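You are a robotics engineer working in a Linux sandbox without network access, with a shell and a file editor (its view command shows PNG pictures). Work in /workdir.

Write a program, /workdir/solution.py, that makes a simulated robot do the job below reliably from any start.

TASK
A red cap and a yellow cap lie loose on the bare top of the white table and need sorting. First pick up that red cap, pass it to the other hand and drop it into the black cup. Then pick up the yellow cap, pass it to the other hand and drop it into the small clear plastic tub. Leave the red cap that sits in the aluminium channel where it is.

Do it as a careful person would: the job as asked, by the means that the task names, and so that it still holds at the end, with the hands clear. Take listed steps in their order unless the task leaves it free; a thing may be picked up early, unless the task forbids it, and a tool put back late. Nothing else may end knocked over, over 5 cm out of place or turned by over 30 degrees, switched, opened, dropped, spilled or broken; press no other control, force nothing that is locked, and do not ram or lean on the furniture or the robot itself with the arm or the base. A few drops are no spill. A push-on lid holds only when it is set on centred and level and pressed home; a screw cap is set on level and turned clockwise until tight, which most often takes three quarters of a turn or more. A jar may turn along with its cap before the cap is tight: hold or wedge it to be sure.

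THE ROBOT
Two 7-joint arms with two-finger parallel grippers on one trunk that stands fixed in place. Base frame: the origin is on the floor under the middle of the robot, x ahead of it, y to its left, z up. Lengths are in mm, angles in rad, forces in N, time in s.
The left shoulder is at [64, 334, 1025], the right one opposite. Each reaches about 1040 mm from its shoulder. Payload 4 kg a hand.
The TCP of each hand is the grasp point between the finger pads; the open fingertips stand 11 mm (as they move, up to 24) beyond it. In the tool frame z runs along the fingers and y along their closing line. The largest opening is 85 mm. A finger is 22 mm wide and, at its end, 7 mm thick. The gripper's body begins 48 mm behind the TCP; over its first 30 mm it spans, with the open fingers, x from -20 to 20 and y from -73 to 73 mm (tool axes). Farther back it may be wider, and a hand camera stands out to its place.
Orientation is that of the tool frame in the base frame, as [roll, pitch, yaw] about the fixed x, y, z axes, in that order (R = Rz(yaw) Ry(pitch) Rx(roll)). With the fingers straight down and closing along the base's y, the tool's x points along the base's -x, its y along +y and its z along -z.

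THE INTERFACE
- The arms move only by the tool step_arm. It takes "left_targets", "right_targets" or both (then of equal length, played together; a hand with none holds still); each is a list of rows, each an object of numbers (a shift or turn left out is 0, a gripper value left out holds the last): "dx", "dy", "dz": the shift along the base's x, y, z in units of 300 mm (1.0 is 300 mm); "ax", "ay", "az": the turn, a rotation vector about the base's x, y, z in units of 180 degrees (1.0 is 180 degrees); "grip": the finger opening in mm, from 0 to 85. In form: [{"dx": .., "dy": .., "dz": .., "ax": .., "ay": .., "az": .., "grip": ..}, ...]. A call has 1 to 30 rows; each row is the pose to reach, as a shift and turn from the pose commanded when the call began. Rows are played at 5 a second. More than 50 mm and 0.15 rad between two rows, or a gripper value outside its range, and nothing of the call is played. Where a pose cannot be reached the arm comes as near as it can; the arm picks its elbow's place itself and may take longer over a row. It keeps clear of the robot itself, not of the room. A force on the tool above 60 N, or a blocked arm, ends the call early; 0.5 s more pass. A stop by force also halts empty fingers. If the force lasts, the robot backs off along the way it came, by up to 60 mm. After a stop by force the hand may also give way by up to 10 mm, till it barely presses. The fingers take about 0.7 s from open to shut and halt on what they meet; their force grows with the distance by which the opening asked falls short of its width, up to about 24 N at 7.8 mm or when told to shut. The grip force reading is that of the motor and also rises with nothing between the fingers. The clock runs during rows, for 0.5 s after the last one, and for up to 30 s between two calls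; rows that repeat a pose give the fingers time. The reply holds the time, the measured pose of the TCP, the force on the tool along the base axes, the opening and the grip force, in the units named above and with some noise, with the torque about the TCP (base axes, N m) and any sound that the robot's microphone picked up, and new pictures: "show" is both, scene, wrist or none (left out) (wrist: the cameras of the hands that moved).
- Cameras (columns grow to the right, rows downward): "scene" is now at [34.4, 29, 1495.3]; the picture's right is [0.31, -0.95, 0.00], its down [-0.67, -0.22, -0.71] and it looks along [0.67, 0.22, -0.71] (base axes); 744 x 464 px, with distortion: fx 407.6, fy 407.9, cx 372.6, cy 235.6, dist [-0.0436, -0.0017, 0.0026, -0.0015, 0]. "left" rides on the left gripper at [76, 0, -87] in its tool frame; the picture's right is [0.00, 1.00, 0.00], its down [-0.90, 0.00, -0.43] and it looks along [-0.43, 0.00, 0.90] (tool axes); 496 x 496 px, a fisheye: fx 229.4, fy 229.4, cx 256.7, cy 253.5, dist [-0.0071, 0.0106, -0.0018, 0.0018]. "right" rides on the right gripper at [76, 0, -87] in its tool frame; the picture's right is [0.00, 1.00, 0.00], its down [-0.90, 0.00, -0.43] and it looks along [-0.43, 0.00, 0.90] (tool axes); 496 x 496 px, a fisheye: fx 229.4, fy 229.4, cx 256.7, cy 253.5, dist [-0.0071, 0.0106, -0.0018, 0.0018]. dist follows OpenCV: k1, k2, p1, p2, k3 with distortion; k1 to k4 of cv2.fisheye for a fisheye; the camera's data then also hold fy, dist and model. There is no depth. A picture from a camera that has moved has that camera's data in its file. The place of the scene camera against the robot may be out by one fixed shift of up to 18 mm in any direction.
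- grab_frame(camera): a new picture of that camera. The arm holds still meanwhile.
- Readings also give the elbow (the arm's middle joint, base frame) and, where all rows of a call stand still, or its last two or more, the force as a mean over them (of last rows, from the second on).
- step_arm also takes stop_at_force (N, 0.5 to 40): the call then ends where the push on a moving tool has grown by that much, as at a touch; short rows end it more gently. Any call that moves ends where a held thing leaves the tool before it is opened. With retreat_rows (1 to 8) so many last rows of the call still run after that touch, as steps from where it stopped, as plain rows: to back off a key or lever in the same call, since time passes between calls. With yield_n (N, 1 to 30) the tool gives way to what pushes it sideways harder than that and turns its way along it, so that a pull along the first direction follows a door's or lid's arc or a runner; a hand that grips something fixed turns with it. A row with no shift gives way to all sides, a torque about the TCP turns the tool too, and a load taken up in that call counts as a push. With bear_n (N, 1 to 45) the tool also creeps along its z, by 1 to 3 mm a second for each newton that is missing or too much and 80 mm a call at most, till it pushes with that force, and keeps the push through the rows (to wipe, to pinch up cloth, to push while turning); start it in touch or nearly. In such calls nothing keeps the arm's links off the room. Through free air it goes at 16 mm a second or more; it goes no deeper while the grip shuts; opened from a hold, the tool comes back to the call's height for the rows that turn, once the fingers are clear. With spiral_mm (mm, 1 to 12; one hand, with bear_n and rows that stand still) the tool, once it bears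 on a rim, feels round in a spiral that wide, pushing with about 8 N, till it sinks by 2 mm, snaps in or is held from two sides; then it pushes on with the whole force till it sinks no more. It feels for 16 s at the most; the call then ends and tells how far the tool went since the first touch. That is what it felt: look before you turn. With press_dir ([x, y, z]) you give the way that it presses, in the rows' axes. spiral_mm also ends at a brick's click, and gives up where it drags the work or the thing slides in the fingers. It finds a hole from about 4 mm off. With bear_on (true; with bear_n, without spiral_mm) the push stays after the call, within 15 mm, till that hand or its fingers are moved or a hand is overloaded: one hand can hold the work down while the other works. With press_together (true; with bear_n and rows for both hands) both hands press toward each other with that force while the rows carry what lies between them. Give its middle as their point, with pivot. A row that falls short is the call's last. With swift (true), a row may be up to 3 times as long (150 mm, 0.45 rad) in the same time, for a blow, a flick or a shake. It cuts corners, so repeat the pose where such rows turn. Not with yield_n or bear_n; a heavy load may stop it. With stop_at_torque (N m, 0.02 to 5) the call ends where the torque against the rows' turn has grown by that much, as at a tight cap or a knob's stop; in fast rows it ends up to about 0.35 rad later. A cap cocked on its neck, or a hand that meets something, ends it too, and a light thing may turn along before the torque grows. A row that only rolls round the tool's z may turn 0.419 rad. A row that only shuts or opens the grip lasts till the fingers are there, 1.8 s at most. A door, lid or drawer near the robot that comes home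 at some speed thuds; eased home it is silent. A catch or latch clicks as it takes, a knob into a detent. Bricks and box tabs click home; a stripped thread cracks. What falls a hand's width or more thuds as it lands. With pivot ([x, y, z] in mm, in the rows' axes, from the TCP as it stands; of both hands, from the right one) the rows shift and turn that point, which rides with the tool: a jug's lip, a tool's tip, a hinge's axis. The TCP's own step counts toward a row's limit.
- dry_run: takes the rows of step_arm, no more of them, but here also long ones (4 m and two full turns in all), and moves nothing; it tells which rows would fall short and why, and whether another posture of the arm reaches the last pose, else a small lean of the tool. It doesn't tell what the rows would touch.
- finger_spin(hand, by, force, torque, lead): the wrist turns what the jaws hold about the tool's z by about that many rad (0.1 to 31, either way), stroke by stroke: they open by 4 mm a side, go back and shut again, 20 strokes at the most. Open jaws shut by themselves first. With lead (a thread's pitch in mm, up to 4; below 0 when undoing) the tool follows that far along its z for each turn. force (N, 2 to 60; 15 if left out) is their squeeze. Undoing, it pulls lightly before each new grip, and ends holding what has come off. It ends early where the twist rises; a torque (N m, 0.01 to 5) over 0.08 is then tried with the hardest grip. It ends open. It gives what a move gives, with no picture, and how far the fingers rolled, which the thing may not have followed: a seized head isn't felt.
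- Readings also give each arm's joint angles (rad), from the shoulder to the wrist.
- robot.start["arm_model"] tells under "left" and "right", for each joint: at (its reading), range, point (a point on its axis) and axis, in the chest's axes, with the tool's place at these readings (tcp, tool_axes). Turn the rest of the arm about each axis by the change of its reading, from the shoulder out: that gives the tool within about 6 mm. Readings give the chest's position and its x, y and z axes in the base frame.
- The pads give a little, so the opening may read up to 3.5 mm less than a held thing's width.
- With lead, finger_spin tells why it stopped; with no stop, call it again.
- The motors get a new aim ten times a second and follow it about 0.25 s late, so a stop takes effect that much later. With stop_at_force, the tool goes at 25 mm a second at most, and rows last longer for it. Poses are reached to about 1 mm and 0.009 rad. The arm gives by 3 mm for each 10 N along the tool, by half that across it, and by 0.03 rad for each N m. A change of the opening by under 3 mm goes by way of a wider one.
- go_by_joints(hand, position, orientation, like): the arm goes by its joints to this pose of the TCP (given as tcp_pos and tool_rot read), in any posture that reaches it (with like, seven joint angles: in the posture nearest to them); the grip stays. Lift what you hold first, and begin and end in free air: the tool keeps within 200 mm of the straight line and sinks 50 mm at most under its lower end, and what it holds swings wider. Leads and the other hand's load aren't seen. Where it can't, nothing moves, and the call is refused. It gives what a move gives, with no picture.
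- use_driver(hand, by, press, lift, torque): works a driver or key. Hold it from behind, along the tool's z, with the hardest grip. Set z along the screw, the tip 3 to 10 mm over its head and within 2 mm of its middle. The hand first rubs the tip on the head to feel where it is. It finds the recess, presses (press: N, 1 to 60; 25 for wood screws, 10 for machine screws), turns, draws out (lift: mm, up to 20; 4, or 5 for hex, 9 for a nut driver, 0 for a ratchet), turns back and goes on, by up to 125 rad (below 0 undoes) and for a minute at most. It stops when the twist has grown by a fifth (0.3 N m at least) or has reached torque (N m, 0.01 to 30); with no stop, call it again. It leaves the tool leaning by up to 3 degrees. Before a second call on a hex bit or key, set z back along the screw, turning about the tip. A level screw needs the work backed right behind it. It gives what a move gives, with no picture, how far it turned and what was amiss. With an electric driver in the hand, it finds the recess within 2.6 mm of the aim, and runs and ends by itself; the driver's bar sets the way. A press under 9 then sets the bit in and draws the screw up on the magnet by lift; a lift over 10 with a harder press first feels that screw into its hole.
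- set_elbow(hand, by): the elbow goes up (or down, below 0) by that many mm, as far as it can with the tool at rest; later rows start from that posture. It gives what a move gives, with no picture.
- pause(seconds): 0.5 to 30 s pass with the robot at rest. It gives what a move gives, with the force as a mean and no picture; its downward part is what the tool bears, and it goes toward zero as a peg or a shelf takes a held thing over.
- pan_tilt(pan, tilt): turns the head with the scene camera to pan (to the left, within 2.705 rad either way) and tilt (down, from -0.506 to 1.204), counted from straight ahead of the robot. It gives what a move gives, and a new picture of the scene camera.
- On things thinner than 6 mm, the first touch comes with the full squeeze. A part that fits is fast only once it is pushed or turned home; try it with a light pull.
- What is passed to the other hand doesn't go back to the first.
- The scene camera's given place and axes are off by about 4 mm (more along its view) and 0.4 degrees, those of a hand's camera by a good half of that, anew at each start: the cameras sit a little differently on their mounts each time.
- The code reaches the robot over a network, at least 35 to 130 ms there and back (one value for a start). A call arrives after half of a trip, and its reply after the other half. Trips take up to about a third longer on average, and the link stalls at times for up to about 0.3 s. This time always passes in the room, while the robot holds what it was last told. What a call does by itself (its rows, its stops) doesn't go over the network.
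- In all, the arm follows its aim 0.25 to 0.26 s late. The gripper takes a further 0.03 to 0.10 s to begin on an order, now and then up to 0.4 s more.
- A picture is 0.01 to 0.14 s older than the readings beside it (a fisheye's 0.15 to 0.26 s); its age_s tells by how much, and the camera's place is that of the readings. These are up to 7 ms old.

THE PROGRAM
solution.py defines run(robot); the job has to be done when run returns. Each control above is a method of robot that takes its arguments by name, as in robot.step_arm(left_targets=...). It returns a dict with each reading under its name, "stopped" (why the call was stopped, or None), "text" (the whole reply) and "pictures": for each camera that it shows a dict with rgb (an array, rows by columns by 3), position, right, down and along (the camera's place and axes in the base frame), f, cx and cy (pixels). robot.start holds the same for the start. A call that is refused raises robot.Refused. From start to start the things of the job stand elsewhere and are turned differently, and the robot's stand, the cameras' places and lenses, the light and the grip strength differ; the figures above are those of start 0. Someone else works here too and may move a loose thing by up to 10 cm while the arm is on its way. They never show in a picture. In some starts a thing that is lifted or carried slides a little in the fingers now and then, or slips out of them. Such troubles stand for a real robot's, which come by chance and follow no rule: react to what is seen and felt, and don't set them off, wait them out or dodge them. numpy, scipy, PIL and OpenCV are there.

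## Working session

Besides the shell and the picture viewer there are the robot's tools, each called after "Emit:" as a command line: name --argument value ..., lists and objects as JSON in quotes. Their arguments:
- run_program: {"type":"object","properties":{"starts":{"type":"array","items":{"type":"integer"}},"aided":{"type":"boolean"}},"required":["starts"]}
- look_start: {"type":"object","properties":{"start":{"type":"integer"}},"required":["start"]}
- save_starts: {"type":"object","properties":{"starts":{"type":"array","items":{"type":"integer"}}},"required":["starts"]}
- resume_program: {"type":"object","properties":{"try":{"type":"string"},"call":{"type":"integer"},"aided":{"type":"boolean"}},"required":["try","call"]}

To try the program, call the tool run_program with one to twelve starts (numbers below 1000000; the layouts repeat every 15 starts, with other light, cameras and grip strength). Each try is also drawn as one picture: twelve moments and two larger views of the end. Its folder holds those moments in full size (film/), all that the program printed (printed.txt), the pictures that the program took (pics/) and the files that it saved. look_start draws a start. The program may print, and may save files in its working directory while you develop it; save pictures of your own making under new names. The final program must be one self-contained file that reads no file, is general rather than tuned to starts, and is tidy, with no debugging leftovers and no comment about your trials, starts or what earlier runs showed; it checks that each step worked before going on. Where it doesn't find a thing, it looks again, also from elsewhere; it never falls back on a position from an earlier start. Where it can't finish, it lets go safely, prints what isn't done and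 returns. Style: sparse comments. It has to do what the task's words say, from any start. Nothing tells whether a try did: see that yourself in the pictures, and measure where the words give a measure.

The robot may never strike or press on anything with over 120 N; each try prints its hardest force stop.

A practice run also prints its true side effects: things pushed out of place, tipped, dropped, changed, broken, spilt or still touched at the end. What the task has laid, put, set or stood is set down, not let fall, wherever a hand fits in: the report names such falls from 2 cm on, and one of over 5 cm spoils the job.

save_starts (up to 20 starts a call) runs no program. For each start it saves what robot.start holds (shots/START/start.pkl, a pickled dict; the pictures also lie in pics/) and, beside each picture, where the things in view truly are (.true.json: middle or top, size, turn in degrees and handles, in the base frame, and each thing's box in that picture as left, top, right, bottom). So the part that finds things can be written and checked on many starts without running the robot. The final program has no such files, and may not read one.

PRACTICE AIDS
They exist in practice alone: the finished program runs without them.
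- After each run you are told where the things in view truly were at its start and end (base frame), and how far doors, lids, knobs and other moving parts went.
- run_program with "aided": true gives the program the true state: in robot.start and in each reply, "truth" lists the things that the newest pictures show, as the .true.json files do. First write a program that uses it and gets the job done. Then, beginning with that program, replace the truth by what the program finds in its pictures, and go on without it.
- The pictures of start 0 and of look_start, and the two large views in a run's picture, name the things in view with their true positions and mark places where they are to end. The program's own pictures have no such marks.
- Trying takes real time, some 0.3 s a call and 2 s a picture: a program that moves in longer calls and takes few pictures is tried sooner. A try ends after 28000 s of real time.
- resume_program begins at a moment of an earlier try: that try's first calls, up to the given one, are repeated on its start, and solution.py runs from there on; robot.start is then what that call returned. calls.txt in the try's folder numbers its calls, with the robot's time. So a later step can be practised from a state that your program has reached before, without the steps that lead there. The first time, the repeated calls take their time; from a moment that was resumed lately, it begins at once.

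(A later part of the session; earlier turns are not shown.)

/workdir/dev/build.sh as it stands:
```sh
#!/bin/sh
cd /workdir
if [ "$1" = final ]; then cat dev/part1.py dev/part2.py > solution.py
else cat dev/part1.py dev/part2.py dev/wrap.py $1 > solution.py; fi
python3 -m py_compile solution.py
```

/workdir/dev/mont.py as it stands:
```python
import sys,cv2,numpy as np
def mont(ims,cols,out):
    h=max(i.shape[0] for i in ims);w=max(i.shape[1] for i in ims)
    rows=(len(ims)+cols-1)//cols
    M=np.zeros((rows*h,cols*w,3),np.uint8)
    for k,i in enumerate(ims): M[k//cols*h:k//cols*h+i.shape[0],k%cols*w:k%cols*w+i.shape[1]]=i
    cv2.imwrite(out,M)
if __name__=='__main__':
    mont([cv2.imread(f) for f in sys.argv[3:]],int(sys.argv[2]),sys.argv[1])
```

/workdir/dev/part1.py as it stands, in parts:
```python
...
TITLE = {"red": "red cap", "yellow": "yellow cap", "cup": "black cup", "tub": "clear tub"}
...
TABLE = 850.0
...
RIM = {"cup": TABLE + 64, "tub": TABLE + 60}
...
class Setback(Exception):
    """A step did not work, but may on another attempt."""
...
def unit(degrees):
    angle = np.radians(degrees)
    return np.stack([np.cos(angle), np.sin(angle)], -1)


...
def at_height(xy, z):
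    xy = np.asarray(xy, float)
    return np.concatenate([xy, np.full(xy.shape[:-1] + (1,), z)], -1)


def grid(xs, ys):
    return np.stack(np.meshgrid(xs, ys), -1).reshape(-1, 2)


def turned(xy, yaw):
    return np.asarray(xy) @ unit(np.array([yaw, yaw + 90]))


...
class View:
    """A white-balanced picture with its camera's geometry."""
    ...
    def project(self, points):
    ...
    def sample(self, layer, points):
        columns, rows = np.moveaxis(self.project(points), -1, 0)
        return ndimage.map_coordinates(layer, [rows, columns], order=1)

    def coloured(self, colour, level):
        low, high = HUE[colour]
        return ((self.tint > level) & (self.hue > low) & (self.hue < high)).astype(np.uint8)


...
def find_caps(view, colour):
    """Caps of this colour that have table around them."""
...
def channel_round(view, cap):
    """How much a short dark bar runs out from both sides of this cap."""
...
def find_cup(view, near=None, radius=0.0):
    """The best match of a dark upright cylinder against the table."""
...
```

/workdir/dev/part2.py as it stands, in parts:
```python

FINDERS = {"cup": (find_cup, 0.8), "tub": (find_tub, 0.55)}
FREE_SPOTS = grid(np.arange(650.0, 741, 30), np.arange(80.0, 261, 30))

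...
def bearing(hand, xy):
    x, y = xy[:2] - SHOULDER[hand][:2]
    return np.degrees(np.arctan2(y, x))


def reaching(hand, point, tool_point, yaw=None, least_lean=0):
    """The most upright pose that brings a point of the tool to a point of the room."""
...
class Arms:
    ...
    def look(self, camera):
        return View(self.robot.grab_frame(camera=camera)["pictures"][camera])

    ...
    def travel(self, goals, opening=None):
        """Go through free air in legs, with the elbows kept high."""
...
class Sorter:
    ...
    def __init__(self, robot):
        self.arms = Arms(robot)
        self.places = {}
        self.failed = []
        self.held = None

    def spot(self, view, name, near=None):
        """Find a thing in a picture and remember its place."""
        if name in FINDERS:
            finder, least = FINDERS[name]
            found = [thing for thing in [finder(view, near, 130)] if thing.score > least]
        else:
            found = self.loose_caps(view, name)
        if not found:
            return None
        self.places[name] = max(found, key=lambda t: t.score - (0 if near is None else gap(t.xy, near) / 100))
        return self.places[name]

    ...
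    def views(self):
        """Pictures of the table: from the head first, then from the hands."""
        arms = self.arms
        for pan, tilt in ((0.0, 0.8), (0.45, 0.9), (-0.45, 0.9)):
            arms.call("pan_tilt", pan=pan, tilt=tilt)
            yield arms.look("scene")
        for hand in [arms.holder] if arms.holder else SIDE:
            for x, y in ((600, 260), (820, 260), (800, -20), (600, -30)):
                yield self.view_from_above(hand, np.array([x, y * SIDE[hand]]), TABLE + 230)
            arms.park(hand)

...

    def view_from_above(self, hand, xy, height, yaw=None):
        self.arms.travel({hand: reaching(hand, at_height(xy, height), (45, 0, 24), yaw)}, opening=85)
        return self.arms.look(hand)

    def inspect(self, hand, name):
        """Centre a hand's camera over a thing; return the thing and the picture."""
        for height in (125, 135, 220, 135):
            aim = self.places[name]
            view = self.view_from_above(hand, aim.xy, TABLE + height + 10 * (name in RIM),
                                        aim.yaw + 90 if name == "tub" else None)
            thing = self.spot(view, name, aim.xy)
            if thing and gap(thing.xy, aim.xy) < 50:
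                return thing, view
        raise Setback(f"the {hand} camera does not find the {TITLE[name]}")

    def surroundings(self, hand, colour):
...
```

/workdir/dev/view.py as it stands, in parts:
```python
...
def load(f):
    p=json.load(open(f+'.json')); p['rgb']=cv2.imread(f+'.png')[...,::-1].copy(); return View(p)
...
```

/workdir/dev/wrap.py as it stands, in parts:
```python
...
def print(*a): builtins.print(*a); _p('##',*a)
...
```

View /tmp/a.png

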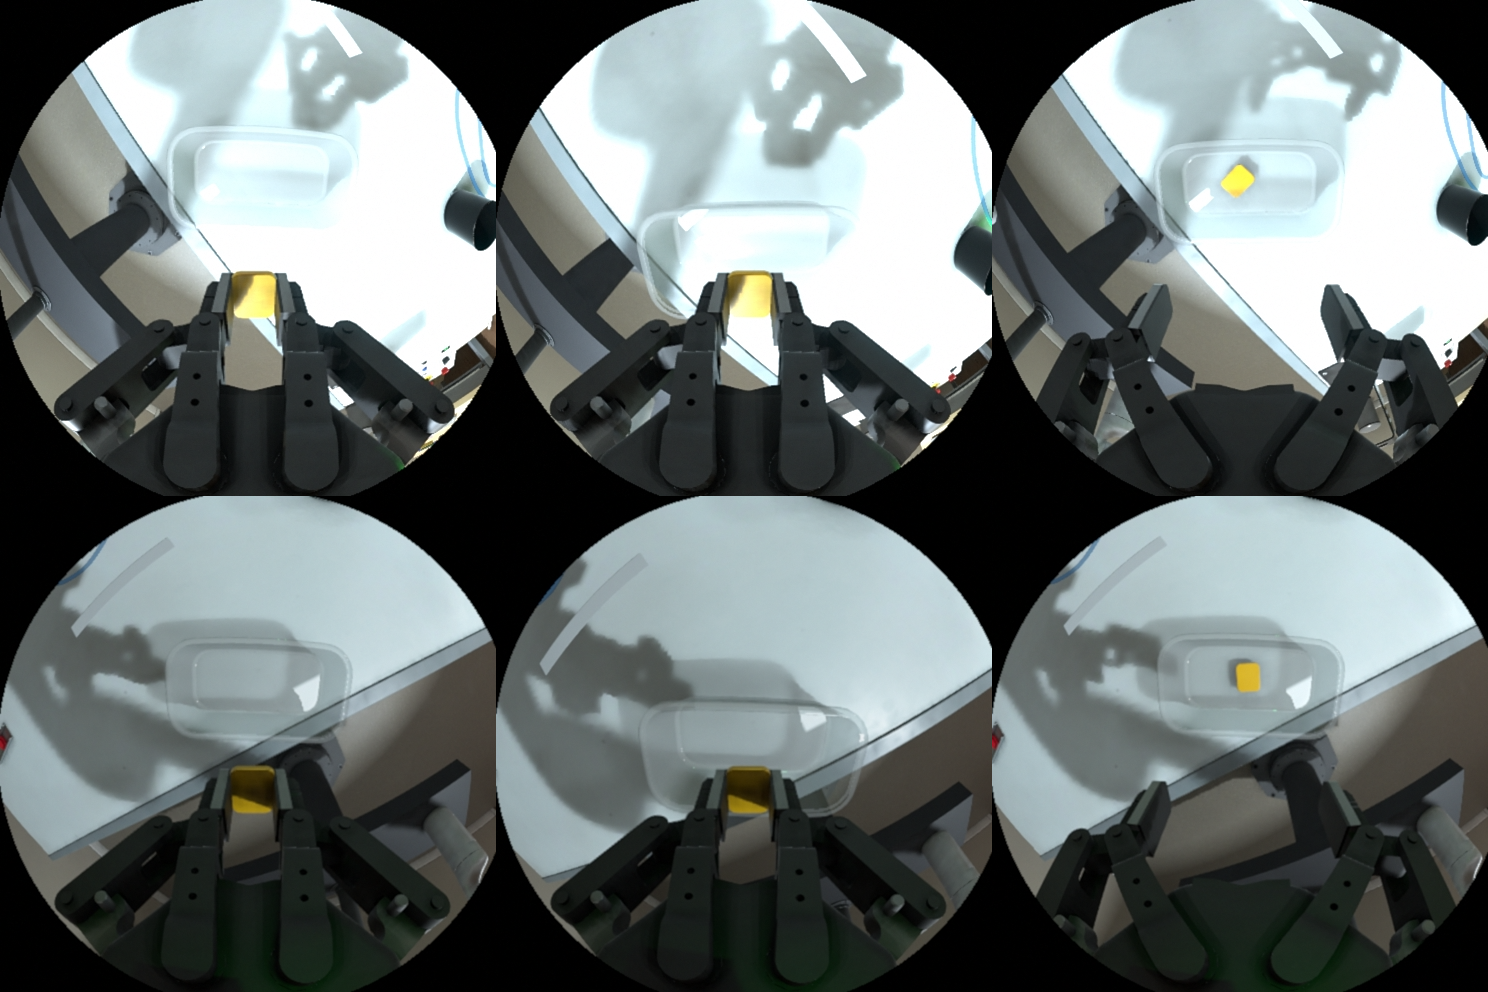

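```bash
cd /workdir; python3 - <<'E'
def sub(p,pairs):
    t=open(p).read()
    for a,b in pairs:
        assert t.count(a)==1,(a,t.count(a))
        t=t.replace(a,b)
    open(p,'w').write(t)
p1=open('dev/part1.py').read()
F='FINDERS = {"cup": (find_cup, 0.8), "tub": (find_tub, 0.55)}\n'
sub('dev/part1.py' if F in p1 else 'dev/part2.py',[(F,'''# Each container's finder, with the least score that counts from the head's camera and from a hand's.
FINDERS = {"cup": (find_cup, 0.8, 0.8), "tub": (find_tub, 0.55, 0.48)}
''')])
sub('dev/part2.py',[
('''            finder, least = FINDERS[name]
            found = [thing for thing in [finder(view, near, 130)] if thing.score > least]
''','''            finder, from_head, from_hand = FINDERS[name]
            thing = finder(view, near, 130)
            found = [thing] if thing.score > (from_hand if view.fisheye else from_head) else []
'''),
('''        self.held = None

''','''        self.held = None
        self.glances = [(0.0, 0.8), (0.45, 0.9), (-0.45, 0.9)]

'''),
('''        for pan, tilt in ((0.0, 0.8), (0.45, 0.9), (-0.45, 0.9)):
''','''        for pan, tilt in self.glances:
'''),
('''    def view_from_above(self, hand, xy, height, yaw=None):
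        self.arms.travel({hand: reaching(hand, at_height(xy, height), (45, 0, 24), yaw)}, opening=85)
        return self.arms.look(hand)
''','''    def view_from_above(self, hand, xy, height, yaw=None, back=0):
        xy = xy - back * unit(bearing(hand, xy))
        self.arms.travel({hand: reaching(hand, at_height(xy, height), (45, 0, 24), yaw)}, opening=85)
        return self.arms.look(hand)
'''),
('''        """Centre a hand's camera over a thing; return the thing and the picture."""
        for height in (125, 135, 220, 135):
            aim = self.places[name]
            view = self.view_from_above(hand, aim.xy, TABLE + height + 10 * (name in RIM),
                                        aim.yaw + 90 if name == "tub" else None)
''','''        """Bring a hand's camera over a thing; return the thing and the picture."""
        for height, back in ((125, 0), (135, 30), (220, 45), (135, 0)):
            if name == "cup" and hand == self.arms.holder:
                back += 35  # lest the held cap hide the near rim
            aim = self.places[name]
            view = self.view_from_above(hand, aim.xy, TABLE + height + 10 * (name in RIM),
                                        aim.yaw + 90 if name == "tub" else None, back)
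'''),
('''        raise Setback(f"the {hand} camera does not find the {TITLE[name]}")
''','''        self.glances.append(self.glances.pop(0))  # the head will begin its next search in another direction
        raise Setback(f"the {hand} camera does not find the {TITLE[name]}")
'''),
])
E
dev/build.sh; diff dev/final_v1.bak solution.py | head -80
```

```text
30a31
> SLANT = 1.7  # a cap is placed only within this many camera heights of the spot under the camera
184a186,187
>             if np.linalg.norm(slant) > SLANT:
>                 continue
204c207
<     for cap in distinct(shapes, 27):
---
>     for cap in distinct(shapes, 30):
309c312,313
< FINDERS = {"cup": (find_cup, 0.8), "tub": (find_tub, 0.55)}
---
> # Each container's finder, with the least score that counts from the head's camera and from a hand's.
> FINDERS = {"cup": (find_cup, 0.8, 0.8), "tub": (find_tub, 0.55, 0.48)}
566a571
>         self.glances = [(0.0, 0.8), (0.45, 0.9), (-0.45, 0.9)]
571,572c576,578
<             finder, least = FINDERS[name]
<             found = [thing for thing in [finder(view, near, 130)] if thing.score > least]
---
>             finder, from_head, from_hand = FINDERS[name]
>             thing = finder(view, near, 130)
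>             found = [thing] if thing.score > (from_hand if view.fisheye else from_head) else []
596c602
<         for pan, tilt in ((0.0, 0.8), (0.45, 0.9), (-0.45, 0.9)):
---
>         for pan, tilt in self.glances:
615c621,622
<     def view_from_above(self, hand, xy, height, yaw=None):
---
>     def view_from_above(self, hand, xy, height, yaw=None, back=0):
>         xy = xy - back * unit(bearing(hand, xy))
620,621c627,630
<         """Centre a hand's camera over a thing; return the thing and the picture."""
<         for height in (125, 135, 220, 135):
---
>         """Bring a hand's camera over a thing; return the thing and the picture."""
>         for height, back in ((125, 0), (135, 30), (220, 45), (135, 0)):
>             if name == "cup" and hand == self.arms.holder:
>                 back += 35  # lest the held cap hide the near rim
624c633
<                                         aim.yaw + 90 if name == "tub" else None)
---
>                                         aim.yaw + 90 if name == "tub" else None, back)
627a637
>         self.glances.append(self.glances.pop(0))  # the head will begin its next search in another direction
856a867,919
> 
> 
> # ---- dev wrapper ----
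> import pickle, builtins, sys, traceback
> _log=open('log.txt','w'); _pics=[]
> def _p(*a): builtins.print(*a,file=_log,flush=True)
> def print(*a): builtins.print(*a); _p('##',*a)
> def _where():
>     f=sys._getframe(2); n=[]
>     while f and f.f_code.co_name not in('sort','run'):
>         if f.f_code.co_name not in('call','<lambda>','w','look'): n.append(f.f_code.co_name)
>         f=f.f_back
>     return '/'.join(n[::-1])
> class _Proxy:
>     def __init__(s,r): s.r=r; s.start=r.start; s.Refused=r.Refused; s.st=r.start; s.n=0
>     def __getattr__(s,name):
>         def w(**k):
>             tag=_where(); s.n+=1
>             k=_fault(s,name,tag,k) or k
>             rep=getattr(s.r,name)(**k)
>             if name=='grab_frame':
>                 c=k['camera']; p=dict(rep['pictures'][c]); p['png']=cv2.imencode('.png',p.pop('rgb'))[1]
>                 _pics.append(dict(cam=c,tag=tag,pic=p,st={a:b for a,b in s.st.items() if a not in('pictures','text')},truth={}))
>                 _p(s.n,'pic',len(_pics)-1,c,tag)
>             else:
>                 s.st=rep
>                 hs=[h for h in SIDE if h+'_targets' in k or k.get('hand')==h]
>                 heard=[l for l in rep['text'].split('\n') if l.startswith('heard')]
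>                 for h in hs: _p(s.n,rep['clock'],tag,name[:3] if name!='step_arm' else '',h[0],np.round(rep[h+'_tcp_pos'],1).tolist(),'F',np.round(rep[h+'_contact_force']).astype(int).tolist(),'w',rep[h+'_gripper_width'],np.round(rep[h+'_joint angles'],1).tolist(),'el',np.round(rep[h+'_elbow']).astype(int).tolist(),*heard,(rep['stopped'] or '')[:70])
>             return rep
>         return w
> def _trace(owner,name,fmt):
>     g=owner if isinstance(owner,dict) else None
```

Emit:
run_program --starts '[59,69,29,39,74,84,76,79,80,86,89,99]'

```text
start 59: the program ran to its end; ended at 166 s after 86 calls; force stops 0; side effects: none; picture: runs/023_start59/film.png
truly, at the start (base frame, mm): red plastic cap middle [645.0, 261.0, 855.0], turned 55.0 degrees; sorting cup middle [851.0, -224.0, 882.0], turned -57.0 degrees; yellow plastic cap middle [614.0, -36.0, 855.0], turned -114.0 degrees; spare parts box middle [671.0, -225.0, 880.0], turned -66.0 degrees
truly, at the end (base frame, mm): sorting cup middle [851.0, -224.0, 882.0], turned -57.0 degrees; yellow plastic cap middle [672.0, -227.0, 859.0], turned 20.0 degrees; spare parts box middle [671.0, -225.0, 880.0], turned -66.0 degrees
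truly, parts that move: top left table drawer slides from 0 (shut) to 380 (open) mm: 0 at the start, 0 to 0 on the way, 0 at the end; vacuum regulator knob turns from -60 (shut) to 60 (open) degrees: -0 at the start, -0 to -0 on the way, -0 at the end; top right table drawer slides from 0 (shut) to 380 (open) mm: 0 at the start, 0 to 0 on the way, 0 at the end

start 69: the program ran to its end; ended at 161 s after 82 calls; force stops 0; side effects: none; picture: runs/023_start69/film.png
truly, at the start (base frame, mm): red plastic cap middle [634.0, 399.0, 855.0], turned -29.0 degrees; sorting cup middle [816.0, -186.0, 882.0], turned -63.0 degrees; yellow plastic cap middle [749.0, 232.0, 855.0], turned -130.0 degrees; spare parts box middle [631.0, -122.0, 880.0], turned 30.0 degrees
truly, at the end (base frame, mm): sorting cup middle [816.0, -186.0, 882.0], turned -63.0 degrees; yellow plastic cap middle [636.0, -117.0, 859.0], turned -59.0 degrees; spare parts box middle [631.0, -122.0, 880.0], turned 30.0 degrees; sensor cable middle [670.0, -642.0, 838.0]
truly, parts that move: top left table drawer slides from 0 (shut) to 380 (open) mm: 0 at the start, 0 to 0 on the way, 0 at the end; pen release button slides from 0 (shut) to 2 (open) mm: -0 at the start, -0 to -0 on the way, -0 at the end; vacuum regulator knob turns from -60 (shut) to 60 (open) degrees: -0 at the start, -0 to -0 on the way, -0 at the end; top right table drawer slides from 0 (shut) to 380 (open) mm: 0 at the start, 0 to 0 on the way, 0 at the end

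start 29: the program ran to its end; ended at 158 s after 84 calls; force stops 0; side effects: none; picture: runs/023_start29/film.png
truly, at the start (base frame, mm): red plastic cap middle [645.0, 261.0, 855.0], turned 55.0 degrees; sorting cup middle [851.0, -224.0, 882.0], turned -57.0 degrees; yellow plastic cap middle [614.0, -36.0, 855.0], turned -114.0 degrees; spare parts box middle [671.0, -225.0, 880.0], turned -66.0 degrees; clear tape strip middle [807.0, 62.0, 850.0], turned -90.0 degrees
truly, at the end (base frame, mm): sorting cup middle [852.0, -224.0, 882.0], turned -57.0 degrees; yellow plastic cap middle [676.0, -225.0, 859.0], turned 22.0 degrees; spare parts box middle [671.0, -225.0, 880.0], turned -66.0 degrees
truly, parts that move: top left table drawer slides from 0 (shut) to 380 (open) mm: 0 at the start, 0 to 0 on the way, 0 at the end; vacuum regulator knob turns from -60 (shut) to 60 (open) degrees: -0 at the start, -0 to -0 on the way, -0 at the end; top right table drawer slides from 0 (shut) to 380 (open) mm: 0 at the start, 0 to 0 on the way, 0 at the end

start 39: the program ran to its end; ended at 157 s after 82 calls; force stops 0; side effects: none; picture: runs/023_start39/film.png
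truly, at the start (base frame, mm): red plastic cap middle [634.0, 399.0, 855.0], turned -29.0 degrees; sorting cup middle [816.0, -186.0, 882.0], turned -63.0 degrees; yellow plastic cap middle [749.0, 232.0, 855.0], turned -130.0 degrees; spare parts box middle [631.0, -122.0, 880.0], turned 30.0 degrees
truly, at the end (base frame, mm): sorting cup middle [816.0, -186.0, 882.0], turned -63.0 degrees; yellow plastic cap middle [630.0, -122.0, 859.0], turned -59.0 degrees; spare parts box middle [631.0, -122.0, 880.0], turned 30.0 degrees; sensor cable middle [670.0, -643.0, 838.0]
truly, parts that move: top left table drawer slides from 0 (shut) to 380 (open) mm: 0 at the start, 0 to 0 on the way, 0 at the end; pen release button slides from 0 (shut) to 2 (open) mm: -0 at the start, -0 to -0 on the way, -0 at the end; vacuum regulator knob turns from -60 (shut) to 60 (open) degrees: -0 at the start, -0 to -0 on the way, -0 at the end; top right table drawer slides from 0 (shut) to 380 (open) mm: 0 at the start, 0 to 0 on the way, 0 at the end

start 74: the program ran to its end; ended at 155 s after 81 calls; force stops 0; side effects: none; picture: runs/023_start74/film.png
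truly, at the start (base frame, mm): red plastic cap middle [645.0, 261.0, 855.0], turned 55.0 degrees; sorting cup middle [851.0, -224.0, 882.0], turned -57.0 degrees; yellow plastic cap middle [614.0, -36.0, 855.0], turned -114.0 degrees; spare parts box middle [671.0, -225.0, 880.0], turned -66.0 degrees
truly, at the end (base frame, mm): sorting cup middle [851.0, -223.0, 882.0], turned -57.0 degrees; yellow plastic cap middle [670.0, -224.0, 859.0], turned 26.0 degrees; spare parts box middle [671.0, -225.0, 880.0], turned -66.0 degrees
truly, parts that move: top left table drawer slides from 0 (shut) to 380 (open) mm: 0 at the start, 0 to 0 on the way, 0 at the end; top right table drawer slides from 0 (shut) to 380 (open) mm: 0 at the start, 0 to 0 on the way, 0 at the end; vacuum regulator knob turns from -60 (shut) to 60 (open) degrees: -0 at the start, -0 to -0 on the way, -0 at the end

start 84: the program ran to its end; ended at 163 s after 82 calls; force stops 0; side effects: none; picture: runs/023_start84/film.png
truly, at the start (base frame, mm): red plastic cap middle [634.0, 399.0, 855.0], turned -29.0 degrees; sorting cup middle [816.0, -186.0, 882.0], turned -63.0 degrees; yellow plastic cap middle [749.0, 232.0, 855.0], turned -130.0 degrees; spare parts box middle [631.0, -122.0, 880.0], turned 30.0 degrees
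truly, at the end (base frame, mm): sorting cup middle [816.0, -186.0, 882.0], turned -63.0 degrees; yellow plastic cap middle [608.0, -119.0, 859.0], turned -52.0 degrees; spare parts box middle [631.0, -122.0, 880.0], turned 30.0 degrees; sensor cable middle [670.0, -643.0, 838.0]
truly, parts that move: top left table drawer slides from 0 (shut) to 380 (open) mm: 0 at the start, 0 to 0 on the way, 0 at the end; pen release button slides from 0 (shut) to 2 (open) mm: -0 at the start, -0 to -0 on the way, -0 at the end; vacuum regulator knob turns from -60 (shut) to 60 (open) degrees: -0 at the start, -0 to -0 on the way, -0 at the end; top right table drawer slides from 0 (shut) to 380 (open) mm: 0 at the start, 0 to 0 on the way, 0 at the end

start 76: the program ran to its end; ended at 151 s after 81 calls; force stops 0; side effects: none; picture: runs/023_start76/film.png
truly, at the start (base frame, mm): red plastic cap middle [759.0, 205.0, 855.0], turned -2.0 degrees; sorting cup middle [873.0, -267.0, 882.0], turned 131.0 degrees; yellow plastic cap middle [653.0, 310.0, 855.0], turned -95.0 degrees; spare parts box middle [641.0, -92.0, 880.0], turned -35.0 degrees
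truly, at the end (base frame, mm): sorting cup middle [873.0, -267.0, 882.0], turned 131.0 degrees; yellow plastic cap middle [635.0, -85.0, 859.0], turned 53.0 degrees; spare parts box middle [641.0, -92.0, 880.0], turned -35.0 degrees
truly, parts that move: pen release button slides from 0 (shut) to 2 (open) mm: -0 at the start, -0 to -0 on the way, -0 at the end; top left table drawer slides from 0 (shut) to 380 (open) mm: 0 at the start, 0 to 0 on the way, 0 at the end; vacuum regulator knob turns from -60 (shut) to 60 (open) degrees: -0 at the start, -0 to -0 on the way, -0 at the end; top right table drawer slides from 0 (shut) to 380 (open) mm: 0 at the start, 0 to 0 on the way, 0 at the end

start 79: the program ran to its end; ended at 206 s after 105 calls; force stops 0; side effects: none; picture: runs/023_start79/film.png
truly, at the start (base frame, mm): red plastic cap middle [633.0, 302.0, 855.0], turned -159.0 degrees; sorting cup middle [862.0, -202.0, 882.0], turned -23.0 degrees; yellow plastic cap middle [752.0, 191.0, 855.0], turned 13.0 degrees; spare parts box middle [680.0, 26.0, 880.0], turned -141.0 degrees
truly, at the end (base frame, mm): sorting cup middle [862.0, -202.0, 882.0], turned -23.0 degrees; yellow plastic cap middle [702.0, 23.0, 859.0], turned 128.0 degrees; spare parts box middle [680.0, 26.0, 880.0], turned -141.0 degrees
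truly, parts that move: top left table drawer slides from 0 (shut) to 380 (open) mm: 0 at the start, 0 to 0 on the way, 0 at the end; pen release button slides from 0 (shut) to 2 (open) mm: -0 at the start, -0 to -0 on the way, -0 at the end; vacuum regulator knob turns from -60 (shut) to 60 (open) degrees: -0 at the start, -0 to -0 on the way, -0 at the end; top right table drawer slides from 0 (shut) to 380 (open) mm: 0 at the start, 0 to 0 on the way, 0 at the end
Setback with the red cap: the cap slipped out of the fingers.

start 80: the program ran to its end; ended at 162 s after 80 calls; force stops 0; side effects: none; picture: runs/023_start80/film.png
truly, at the start (base frame, mm): red plastic cap middle [665.0, 297.0, 855.0], turned 175.0 degrees; sorting cup middle [799.0, -264.0, 882.0], turned 95.0 degrees; yellow plastic cap middle [604.0, 123.0, 855.0], turned -69.0 degrees; spare parts box middle [611.0, -69.0, 880.0], turned -122.0 degrees
truly, at the end (base frame, mm): red plastic cap middle [798.0, -252.0, 859.0], turned -14.0 degrees; sorting cup middle [799.0, -264.0, 882.0], turned 95.0 degrees; yellow plastic cap middle [601.0, -63.0, 859.0], turned -36.0 degrees; spare parts box middle [611.0, -69.0, 880.0], turned -122.0 degrees
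truly, parts that move: top left table drawer slides from 0 (shut) to 380 (open) mm: 0 at the start, 0 to 0 on the way, 0 at the end; vacuum regulator knob turns from -60 (shut) to 60 (open) degrees: -0 at the start, -0 to -0 on the way, -0 at the end; top right table drawer slides from 0 (shut) to 380 (open) mm: 0 at the start, 0 to 0 on the way, 0 at the end

start 86: the program ran to its end; ended at 208 s after 108 calls; force stops 0; side effects: none; picture: runs/023_start86/film.png
truly, at the start (base frame, mm): red plastic cap middle [604.0, 271.0, 855.0], turned -122.0 degrees; sorting cup middle [820.0, -198.0, 882.0], turned -44.0 degrees; yellow plastic cap middle [720.0, 305.0, 855.0], turned 57.0 degrees; spare parts box middle [604.0, 6.0, 880.0], turned -112.0 degrees
truly, at the end (base frame, mm): sorting cup middle [820.0, -198.0, 882.0], turned -44.0 degrees; yellow plastic cap middle [607.0, 2.0, 859.0], turned 165.0 degrees; spare parts box middle [604.0, 6.0, 880.0], turned -112.0 degrees
truly, parts that move: top left table drawer slides from 0 (shut) to 380 (open) mm: 0 at the start, 0 to 0 on the way, 0 at the end; vacuum regulator knob turns from -60 (shut) to 60 (open) degrees: -0 at the start, -0 to -0 on the way, -0 at the end; top right table drawer slides from 0 (shut) to 380 (open) mm: 0 at the start, 0 to 0 on the way, 0 at the end; pen release button slides from 0 (shut) to 2 (open) mm: -0 at the start, -0 to -0 on the way, -0 at the end
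Setback with the red cap: the cap slipped out of the fingers.
Setback with the red cap: the cap slipped out of the fingers.

start 89: the program ran to its end; ended at 163 s after 84 calls; force stops 0; side effects: none; picture: runs/023_start89/film.png
truly, at the start (base frame, mm): red plastic cap middle [645.0, 261.0, 855.0], turned 55.0 degrees; sorting cup middle [851.0, -223.0, 882.0], turned -57.0 degrees; yellow plastic cap middle [614.0, -36.0, 855.0], turned -114.0 degrees; spare parts box middle [671.0, -225.0, 880.0], turned -66.0 degrees
truly, at the end (base frame, mm): sorting cup middle [851.0, -224.0, 882.0], turned -57.0 degrees; yellow plastic cap middle [674.0, -226.0, 859.0], turned 33.0 degrees; spare parts box middle [671.0, -225.0, 880.0], turned -66.0 degrees
truly, parts that move: top left table drawer slides from 0 (shut) to 380 (open) mm: 0 at the start, 0 to 0 on the way, 0 at the end; vacuum regulator knob turns from -60 (shut) to 60 (open) degrees: -0 at the start, -0 to -0 on the way, -0 at the end; top right table drawer slides from 0 (shut) to 380 (open) mm: 0 at the start, 0 to 0 on the way, 0 at the end

start 99: the program ran to its end; ended at 164 s after 80 calls; force stops 0; side effects: none; picture: runs/023_start99/film.png
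truly, at the start (base frame, mm): red plastic cap middle [634.0, 399.0, 855.0], turned -29.0 degrees; sorting cup middle [816.0, -186.0, 882.0], turned -63.0 degrees; yellow plastic cap middle [749.0, 232.0, 855.0], turned -130.0 degrees; spare parts box middle [631.0, -122.0, 880.0], turned 30.0 degrees
truly, at the end (base frame, mm): sorting cup middle [816.0, -186.0, 882.0], turned -63.0 degrees; yellow plastic cap middle [632.0, -108.0, 859.0], turned -60.0 degrees; spare parts box middle [631.0, -122.0, 880.0], turned 30.0 degrees; sensor cable middle [670.0, -643.0, 838.0]
truly, parts that move: top left table drawer slides from 0 (shut) to 380 (open) mm: 0 at the start, 0 to 0 on the way, 0 at the end; pen release button slides from 0 (shut) to 2 (open) mm: -0 at the start, -0 to -0 on the way, -0 at the end; vacuum regulator knob turns from -60 (shut) to 60 (open) degrees: -0 at the start, -0 to -0 on the way, -0 at the end; top right table drawer slides from 0 (shut) to 380 (open) mm: 0 at the start, 0 to 0 on the way, 0 at the end
```

```bash
cd /workdir; sed -n 306,326p solution.py; python3 dev/ev_margin.py 023; cat > dev/ev_margin2.py <<'E'
import json,sys,cv2,numpy as np,glob,os,importlib.machinery as M
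from multiprocessing import Pool
src=open('/workdir/dev/part1.py').read()+open('/workdir/dev/part2.py').read()
import types; s=types.ModuleType('s'); sys.modules['s']=s; exec(src,s.__dict__)
cv2.setNumThreads(1)
def V(f):
    p=json.load(open(f[:-4]+'.json')); p['rgb']=cv2.imread(f)[:,:,::-1]; return s.View(p)
def hue(v,xy,z=855):
    pts=s.at_height(xy+s.grid(range(-8,9,2),range(-8,9,2)),z); t=v.sample(v.tint,pts); h=v.sample(v.hue,pts); k=t>np.percentile(t,50)
    return f't{np.median(t[k]):.2f} h{np.median(h[k]):+.2f}'
def shown(view,colour,name,c):
    spots = s.grid(np.arange(-66.0, 67), np.arange(-32.0, 33))
    if name == "cup": points = s.at_height(c.xy + spots[np.linalg.norm(spots, axis=1) < 28], s.RIM["cup"])
    else: points = s.at_height(c.xy + s.turned(spots, c.yaw), s.TABLE + s.FLANGE)
    return int((view.sample(view.coloured(colour, 0.11), points) & (view.sample(view.grey, points) > 12)).sum())
def one(d):
    st=int(d.split('start')[-1]); txt=open(d+'/printed.txt').read()
    fs=[f for f in sorted(glob.glob(d+'/pics/*.png')) if not os.path.basename(f).startswith('000')]
    names=[os.path.basename(f) for f in fs]
    sc=V(fs[1]); reds=s.find_caps(sc,'red'); ys=s.find_caps(sc,'yellow')
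    bars=sorted([(s.channel_round(sc,c).score,c) for c in reds],key=lambda x:-x[0])
    out=f'{st:3d} L{st%15:2d} red '+' '.join(f'[bar {b:.2f} fit {-c.score:.2f} {hue(sc,c.xy)}]' for b,c in bars)+' yel '+' '.join(f'[{-c.score:.2f} {hue(sc,c.xy)}]' for c in ys)
    if 'Not done' in txt: return out
    groups=[i for i in range(1,len(names)) if 'scene' in names[i] and 'scene' not in names[i-1]]
    g=groups[min(txt.count('Setback with the red'),len(groups)-1)]
    for col,name,(a,c) in (('red','cup',(fs[g-3],fs[g-1])),('yellow','tub',(fs[-3],fs[-1]))):
        F=s.FINDERS[name][0]; vc=V(c); C=F(vc,vc.position[:2],130)
        out+=f' {name} {shown(V(a),col,name,C)}->{shown(vc,col,name,C)}'
    return out
ds=sorted([d for r in sys.argv[1:] for d in glob.glob(f'/workdir/runs/{r}_start*')],key=lambda x:int(x.split('start')[-1])%15)
with Pool() as P:
    for l in P.imap(one,ds): print(l)
E
python3 dev/ev_margin2.py 019 020 021 022 023
```

```text
        i, j = np.unravel_index(match.argmax(), match.shape)
        if match[i, j] > best.score:
            best = Thing(np.array([xs[i + border], ys[j + border]]), float(yaw), float(match[i, j]))
    return best


# Each container's finder, with the least score that counts from the head's camera and from a hand's.
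FINDERS = {"cup": (find_cup, 0.8, 0.8), "tub": (find_tub, 0.55, 0.48)}
FREE_SPOTS = grid(np.arange(650.0, 741, 30), np.arange(80.0, 261, 30))


def lies_in(view, colour, name, container):
    """Whether a cap's worth of this colour shows inside a container seen from above."""
    spots = grid(np.arange(-66.0, 67), np.arange(-32.0, 33))
    if name == "cup":
        points = at_height(container.xy + spots[np.linalg.norm(spots, axis=1) < 28], RIM["cup"])
    else:
        points = at_height(container.xy + turned(spots, container.yaw), TABLE + FLANGE)
    shown = view.sample(view.coloured(colour, 0.11), points) & (view.sample(view.grey, points) > 12)
    return shown.sum() > 120

 76 L 1 | cup look 1.00 drop 0.76 lean 24 after 1.00 d 0.7 | tub look 0.79 drop 0.71 lean  0 after 0.82 d 0.0 | scene tub 0.87
 79 L 4 | cup look 1.00 drop 0.61 lean 24 after 1.00 d 0.5 | tub look 1.01 drop 0.76 lean  8 after 0.97 d 0.0 | scene tub 0.64
 80 L 5 | cup look 1.00 drop 0.66 lean 12 after 1.00 d 0.7 | tub look 0.62 drop 0.52 lean  0 after 0.67 d 2.0 | scene tub 0.82
 39 L 9 | cup look 1.00 drop 0.63 lean 16 after 1.00 d 0.0 | tub look 0.97 drop 0.69 lean  0 after 0.98 d 2.0 | scene tub 0.73
 84 L 9 | cup look 1.00 drop 0.58 lean 16 after 1.00 d 1.0 | tub look 0.94 drop 0.70 lean  1 after 0.97 d 2.0 | scene tub 0.81
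 99 L 9 | cup look 1.00 drop 0.59 lean 16 after 1.00 d 1.6 | tub look 1.02 drop 0.77 lean  0 after 0.99 d 0.0 | scene tub 0.78
 69 L 9 | cup look 1.00 drop 0.63 lean 16 after 1.00 d 1.4 | tub look 0.92 drop 0.73 lean  1 after 0.99 d 2.0 | scene tub 0.74
 86 L11 | cup look 1.00 drop 0.71 lean 16 after 1.00 d 1.8 | tub look 0.69 drop 0.54 lean  0 after 0.65 d 2.0 | scene tub 0.87
 59 L14 | cup look 1.00 drop 0.68 lean 20 after 1.00 d 0.7 | tub look 1.03 drop 0.82 lean  1 after 1.02 d 0.0 | scene tub 0.75
 89 L14 | cup look 1.00 drop 0.63 lean 20 after 1.00 d 0.7 | tub look 0.99 drop 0.81 lean  0 after 0.99 d 2.8 | scene tub 0.80
 74 L14 | cup look 1.00 drop 0.71 lean 20 after 1.00 d 5.4 | tub look 1.01 drop 0.79 lean  0 after 0.88 d 2.8 | scene tub 0.74
 29 L14 | cup look 1.00 drop 0.66 lean 20 after 1.00 d 4.6 | tub look 1.01 drop 0.79 lean  0 after 1.02 d 2.8 | scene tub 0.82
 30 L 0 red [bar 1.03 fit 2.12 t0.71 h-0.11] [bar -0.01 fit 1.03 t0.71 h-0.10] yel [0.67 t0.84 h+0.73] cup 0->447 tub 0->940
 45 L 0 red [bar 1.11 fit 1.69 t0.73 h-0.10] [bar -0.01 fit 0.65 t0.72 h-0.10] yel [0.76 t0.87 h+0.73] cup 8->453 tub 0->928
 60 L 0 red [bar 0.94 fit 1.70 t0.71 h-0.10] [bar -0.00 fit 1.09 t0.72 h-0.10] yel [0.73 t0.86 h+0.73] cup 0->450 tub 0->922
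 31 L 1 red [bar 1.03 fit 2.09 t0.71 h-0.10] [bar -0.00 fit 0.53 t0.72 h-0.09] yel [0.52 t0.86 h+0.74] cup 0->434 tub 0->922
 46 L 1 red [bar 1.07 fit 1.57 t0.72 h-0.11] [bar -0.00 fit 0.62 t0.72 h-0.11] yel [0.72 t0.84 h+0.73] cup 0->691 tub 0->801
 61 L 1 red [bar 1.06 fit 1.69 t0.72 h-0.11] [bar -0.01 fit 0.69 t0.72 h-0.11] yel [0.75 t0.84 h+0.73] cup 0->329 tub 0->905
 76 L 1 red [bar 0.97 fit 1.74 t0.70 h-0.11] [bar -0.01 fit 0.87 t0.72 h-0.10] yel [0.58 t0.83 h+0.74] cup 0->568 tub 0->846
 32 L 2 red [bar 1.02 fit 1.62 t0.72 h-0.10] [bar -0.01 fit 0.74 t0.72 h-0.11] yel [0.90 t0.84 h+0.73] cup 0->466 tub 80->954
 47 L 2 red [bar 1.16 fit 1.51 t0.72 h-0.11] [bar -0.01 fit 0.77 t0.74 h-0.11] yel [0.80 t0.84 h+0.72] cup 0->442 tub 0->943
 62 L 2 red [bar 1.09 fit 1.70 t0.72 h-0.11] [bar -0.01 fit 0.70 t0.74 h-0.11] yel [0.69 t0.85 h+0.73] cup 0->406 tub 0->888
 33 L 3 red [bar 1.18 fit 1.50 t0.73 h-0.12] [bar -0.00 fit 1.16 t0.72 h-0.09] yel [0.75 t0.86 h+0.73] cup 57->470 tub 0->904
 48 L 3 red [bar 1.08 fit 1.56 t0.71 h-0.11] [bar -0.00 fit 0.99 t0.71 h-0.11] yel [0.76 t0.84 h+0.74] cup 0->440 tub 0->896
 63 L 3 red [bar 1.06 fit 1.77 t0.71 h-0.12] [bar -0.01 fit 0.93 t0.71 h-0.10] yel [0.87 t0.82 h+0.73] cup 0->443 tub 0->889
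 34 L 4 red [bar 0.99 fit 1.62 t0.70 h-0.10] [bar 0.00 fit 1.04 t0.73 h-0.10] yel [1.03 t0.81 h+0.72] cup 0->275 tub 0->911
 49 L 4 red [bar 1.12 fit 1.78 t0.72 h-0.10] [bar -0.00 fit 0.81 t0.74 h-0.11] yel [0.86 t0.84 h+0.73] cup 0->341 tub 0->882
 64 L 4 red [bar 0.86 fit 1.43 t0.72 h-0.10] [bar 0.00 fit 0.80 t0.75 h-0.10] yel [0.83 t0.85 h+0.72] cup 0->479 tub 0->889
 79 L 4 red [bar 1.00 fit 2.32 t0.70 h-0.11] [bar 0.00 fit 0.94 t0.71 h-0.13] yel [0.81 t0.80 h+0.72] cup 0->656 tub 0->914
 35 L 5 red [bar 1.05 fit 1.57 t0.71 h-0.11] [bar -0.01 fit 0.61 t0.74 h-0.11] yel [0.77 t0.82 h+0.72] cup 0->424 tub 0->906
 50 L 5 red [bar 1.07 fit 2.34 t0.71 h-0.11] [bar -0.00 fit 0.80 t0.73 h-0.10] yel [0.99 t0.82 h+0.73] cup 9->324 tub 0->893
 65 L 5 red [bar 1.10 fit 1.37 t0.74 h-0.11] [bar -0.00 fit 0.60 t0.76 h-0.10] yel [0.78 t0.84 h+0.72] cup 0->320 tub 0->921
 80 L 5 red [bar 1.08 fit 1.64 t0.72 h-0.11] [bar 0.00 fit 0.61 t0.74 h-0.11] yel [0.74 t0.85 h+0.72] [2.41 t0.37 h+0.44] cup 0->511 tub 0->885
 36 L 6 red [bar 1.09 fit 1.86 t0.71 h-0.10] [bar -0.01 fit 0.81 t0.73 h-0.10] yel [0.73 t0.35 h+0.60] cup 0->492 tub 0->929
 51 L 6 red [bar 1.11 fit 1.46 t0.73 h-0.11] [bar -0.01 fit 0.71 t0.74 h-0.11] yel [0.71 t0.37 h+0.60] cup 0->323 tub 0->895
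 66 L 6 red [bar 0.96 fit 1.53 t0.72 h-0.11] [bar -0.01 fit 0.60 t0.73 h-0.11] yel [0.55 t0.37 h+0.60] cup 0->458 tub 0->853
 37 L 7 red [bar 1.14 fit 2.03 t0.72 h-0.12] [bar -0.01 fit 1.11 t0.72 h-0.11] yel [0.66 t0.83 h+0.72] cup 0->424 tub 0->865
 52 L 7 red [bar 1.08 fit 2.03 t0.71 h-0.10] [bar -0.01 fit 0.47 t0.72 h-0.10] yel [0.74 t0.85 h+0.73] cup 0->476 tub 0->910
 67 L 7 red [bar 1.09 fit 1.25 t0.72 h-0.10] [bar -0.01 fit 0.59 t0.73 h-0.11] yel [0.43 t0.86 h+0.72] cup 0->448 tub 0->831
 23 L 8 red [bar 1.10 fit 1.47 t0.74 h-0.10] [bar -0.01 fit 0.80 t0.74 h-0.09] yel [0.42 t0.85 h+0.71] cup 0->453 tub 0->914
 38 L 8 red [bar 1.11 fit 1.49 t0.74 h-0.11] [bar -0.02 fit 0.63 t0.73 h-0.10] yel [0.65 t0.85 h+0.73] cup 0->443 tub 0->899
 53 L 8 red [bar 1.09 fit 1.46 t0.72 h-0.10] [bar -0.01 fit 0.91 t0.73 h-0.09] yel [0.67 t0.85 h+0.72] cup 0->405 tub 0->875
 68 L 8 red [bar 1.05 fit 1.42 t0.67 h-0.14] [bar 0.01 fit 3.22 t0.59 h-0.13] yel [0.73 t0.78 h+0.75] cup 0->458 tub 0->863
 24 L 9 red [bar 0.91 fit 1.38 t0.70 h-0.11] [bar -0.01 fit 0.97 t0.70 h-0.11] yel [0.93 t0.77 h+0.72] cup 0->415 tub 0->892
 39 L 9 red [bar 1.06 fit 2.16 t0.73 h-0.10] [bar -0.01 fit 0.76 t0.74 h-0.10] yel [1.15 t0.85 h+0.72] cup 354->399 tub 0->906
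 54 L 9 red [bar 1.10 fit 1.53 t0.73 h-0.12] [bar -0.00 fit 0.66 t0.73 h-0.11] yel [0.68 t0.85 h+0.72] cup 0->303 tub 0->946
 69 L 9 red [bar 1.04 fit 1.65 t0.71 h-0.12] [bar -0.00 fit 0.80 t0.72 h-0.12] yel [0.59 t0.82 h+0.71]
 39 L 9 red [bar 1.09 fit 1.65 t0.73 h-0.10] [bar -0.00 fit 0.77 t0.74 h-0.10] yel [0.68 t0.84 h+0.72] cup 0->337 tub 0->916
 84 L 9 red [bar 1.11 fit 1.82 t0.74 h-0.11] [bar -0.01 fit 0.68 t0.74 h-0.10] yel [1.05 t0.86 h+0.72] cup 0->376 tub 0->898
 99 L 9 red [bar 1.12 fit 1.54 t0.72 h-0.10] [bar -0.01 fit 1.04 t0.73 h-0.10] yel [0.90 t0.83 h+0.71] cup 0->311 tub 0->894
 69 L 9 red [bar 0.99 fit 1.48 t0.71 h-0.11] [bar -0.00 fit 0.98 t0.72 h-0.11] yel [1.07 t0.81 h+0.71] cup 0->167 tub 0->901
 25 L10 red [bar 1.12 fit 1.46 t0.73 h-0.11] [bar -0.01 fit 0.80 t0.73 h-0.10] yel [0.88 t0.87 h+0.72] cup 0->463 tub 0->954
 40 L10 red [bar 1.06 fit 1.72 t0.71 h-0.10] [bar -0.00 fit 0.69 t0.73 h-0.10] yel [1.06 t0.82 h+0.74] cup 0->741 tub 0->916
 55 L10 red [bar 1.11 fit 1.62 t0.72 h-0.10] [bar -0.00 fit 0.83 t0.71 h-0.10] yel [0.81 t0.84 h+0.72]
 70 L10 red [bar 0.96 fit 1.17 t0.73 h-0.11] [bar -0.00 fit 0.81 t0.73 h-0.11] yel [0.76 t0.84 h+0.72] cup 0->457 tub 0->907
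 26 L11 red [bar 1.07 fit 1.37 t0.69 h-0.12] [bar 0.01 fit 0.76 t0.69 h-0.14] yel [1.32 t0.78 h+0.72] cup 0->338 tub 0->889
 41 L11 red [bar 1.10 fit 2.45 t0.70 h-0.10] [bar 0.01 fit 0.57 t0.73 h-0.10] yel [1.07 t0.82 h+0.72] cup 0->268 tub 0->912
 56 L11 red [bar 1.11 fit 1.58 t0.71 h-0.11] [bar 0.00 fit 0.82 t0.73 h-0.10] yel [1.05 t0.84 h+0.73] cup 0->252 tub 0->916
 86 L11 red [bar 1.08 fit 1.66 t0.72 h-0.11] [bar 0.01 fit 0.53 t0.73 h-0.12] yel [1.02 t0.84 h+0.71] cup 0->425 tub 0->847
 27 L12 red [bar 1.05 fit 1.45 t0.70 h-0.11] [bar -0.02 fit 0.80 t0.71 h-0.11] yel [0.74 t0.82 h+0.75] cup 0->420 tub 0->913
 42 L12 red [bar 1.10 fit 1.94 t0.72 h-0.11] [bar -0.04 fit 0.68 t0.73 h-0.10] yel [0.89 t0.84 h+0.72] cup 0->433 tub 0->920
 57 L12 red [bar 1.09 fit 1.75 t0.72 h-0.10] [bar -0.01 fit 0.75 t0.74 h-0.10] yel [0.81 t0.85 h+0.72] cup 0->447 tub 0->938
 28 L13 red [bar 1.11 fit 1.61 t0.72 h-0.11] [bar -0.03 fit 0.71 t0.73 h-0.11] yel [0.40 t0.85 h+0.72] cup 0->411 tub 0->950
 43 L13 red [bar 0.99 fit 2.00 t0.72 h-0.10] [bar -0.03 fit 0.89 t0.73 h-0.10] yel [0.59 t0.85 h+0.72] cup 0->454 tub 0->941
 58 L13 red [bar 1.11 fit 1.48 t0.70 h-0.10] [bar 0.00 fit 0.83 t0.73 h-0.11] yel [0.68 t0.85 h+0.73] cup 0->424 tub 0->830
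 29 L14 red [bar 1.03 fit 1.66 t0.71 h-0.10] [bar 0.01 fit 0.80 t0.73 h-0.11] yel [0.86 t0.82 h+0.72] cup 514->441 tub 0->906
 44 L14 red [bar 1.06 fit 1.36 t0.74 h-0.10] [bar 0.00 fit 0.75 t0.75 h-0.11] yel [1.05 t0.83 h+0.69] cup 0->614 tub 0->893
 59 L14 red [bar 1.06 fit 1.31 t0.71 h-0.12] [bar 0.00 fit 0.75 t0.73 h-0.12] yel [1.02 t0.79 h+0.71]
 59 L14 red [bar 1.09 fit 1.25 t0.71 h-0.11] [bar 0.00 fit 0.68 t0.72 h-0.12] yel [0.61 t0.81 h+0.71] cup 0->314 tub 0->874
 89 L14 red [bar 1.00 fit 1.55 t0.72 h-0.11] [bar 0.01 fit 0.72 t0.74 h-0.11] yel [0.75 t0.80 h+0.69] cup 0->322 tub 0->901
 74 L14 red [bar 0.94 fit 2.32 t0.68 h-0.11] [bar 0.00 fit 1.03 t0.69 h-0.13] yel [0.87 t0.75 h+0.70] cup 0->421 tub 0->835
 29 L14 red [bar 1.06 fit 1.92 t0.71 h-0.11] [bar 0.01 fit 0.63 t0.73 h-0.11] yel [0.69 t0.81 h+0.71] cup 0->444 tub 0->909
```

```bash
cd /workdir; cat > /tmp/t.py <<'E'
import json,sys,cv2,numpy as np,glob,os,types
sys.path.insert(0,'/workdir/dev')
from mont import mont
src=open('/workdir/dev/part1.py').read()+open('/workdir/dev/part2.py').read()
s=types.ModuleType('s'); sys.modules['s']=s; exec(src,s.__dict__)
def V(f):
    p=json.load(open(f[:-4]+'.json')); p['rgb']=cv2.imread(f)[:,:,::-1]; return s.View(p)
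ims=[];ms=[]
for d in ['023_start69','021_start56','020_start41','019_start34','021_start54','021_start55']:
    d='/workdir/runs/'+d; txt=open(d+'/printed.txt').read()
    fs=[f for f in sorted(glob.glob(d+'/pics/*.png')) if not os.path.basename(f).startswith('000')]
    names=[os.path.basename(f) for f in fs]
    groups=[i for i in range(1,len(names)) if 'scene' in names[i] and 'scene' not in names[i-1]]
    f=fs[groups[min(txt.count('Setback with the red'),len(groups)-1)]-1] if '55' not in d else d+'/pics/067_right.png'
    v=V(f); C=s.find_cup(v,v.position[:2],130); u,w=v.project(s.at_height(C.xy,914)).astype(int)
    im=cv2.imread(f)[w-55:w+55,u-55:u+55]; print(f,im[45:65,45:65].reshape(-1,3).mean(0))
    ims.append(cv2.resize((255*(im/255.)**0.5).astype('uint8'),None,fx=2.2,fy=2.2))
    m=np.dstack([(v.grey>12)*120,v.coloured('red',0.11)*200,v.coloured('red',0.11)*200]).astype('uint8')[w-55:w+55,u-55:u+55]
    ms.append(cv2.resize(m,None,fx=2.2,fy=2.2))
mont(ims+ms,6,'/tmp/a.png')
E
python3 /tmp/t.py
```

```text
/workdir/runs/023_start69/pics/053_right.png [14.915  13.1925 24.34  ]
/workdir/runs/021_start56/pics/051_right.png [10.66 10.57 24.47]
/workdir/runs/020_start41/pics/051_right.png [ 8.3075  8.275  17.6925]
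/workdir/runs/019_start34/pics/051_right.png [13.0825 12.405  21.5925]
/workdir/runs/021_start54/pics/054_right.png [12.335  11.005  24.4325]
/workdir/runs/021_start55/pics/067_right.png [8.775 7.505 4.69 ]
```

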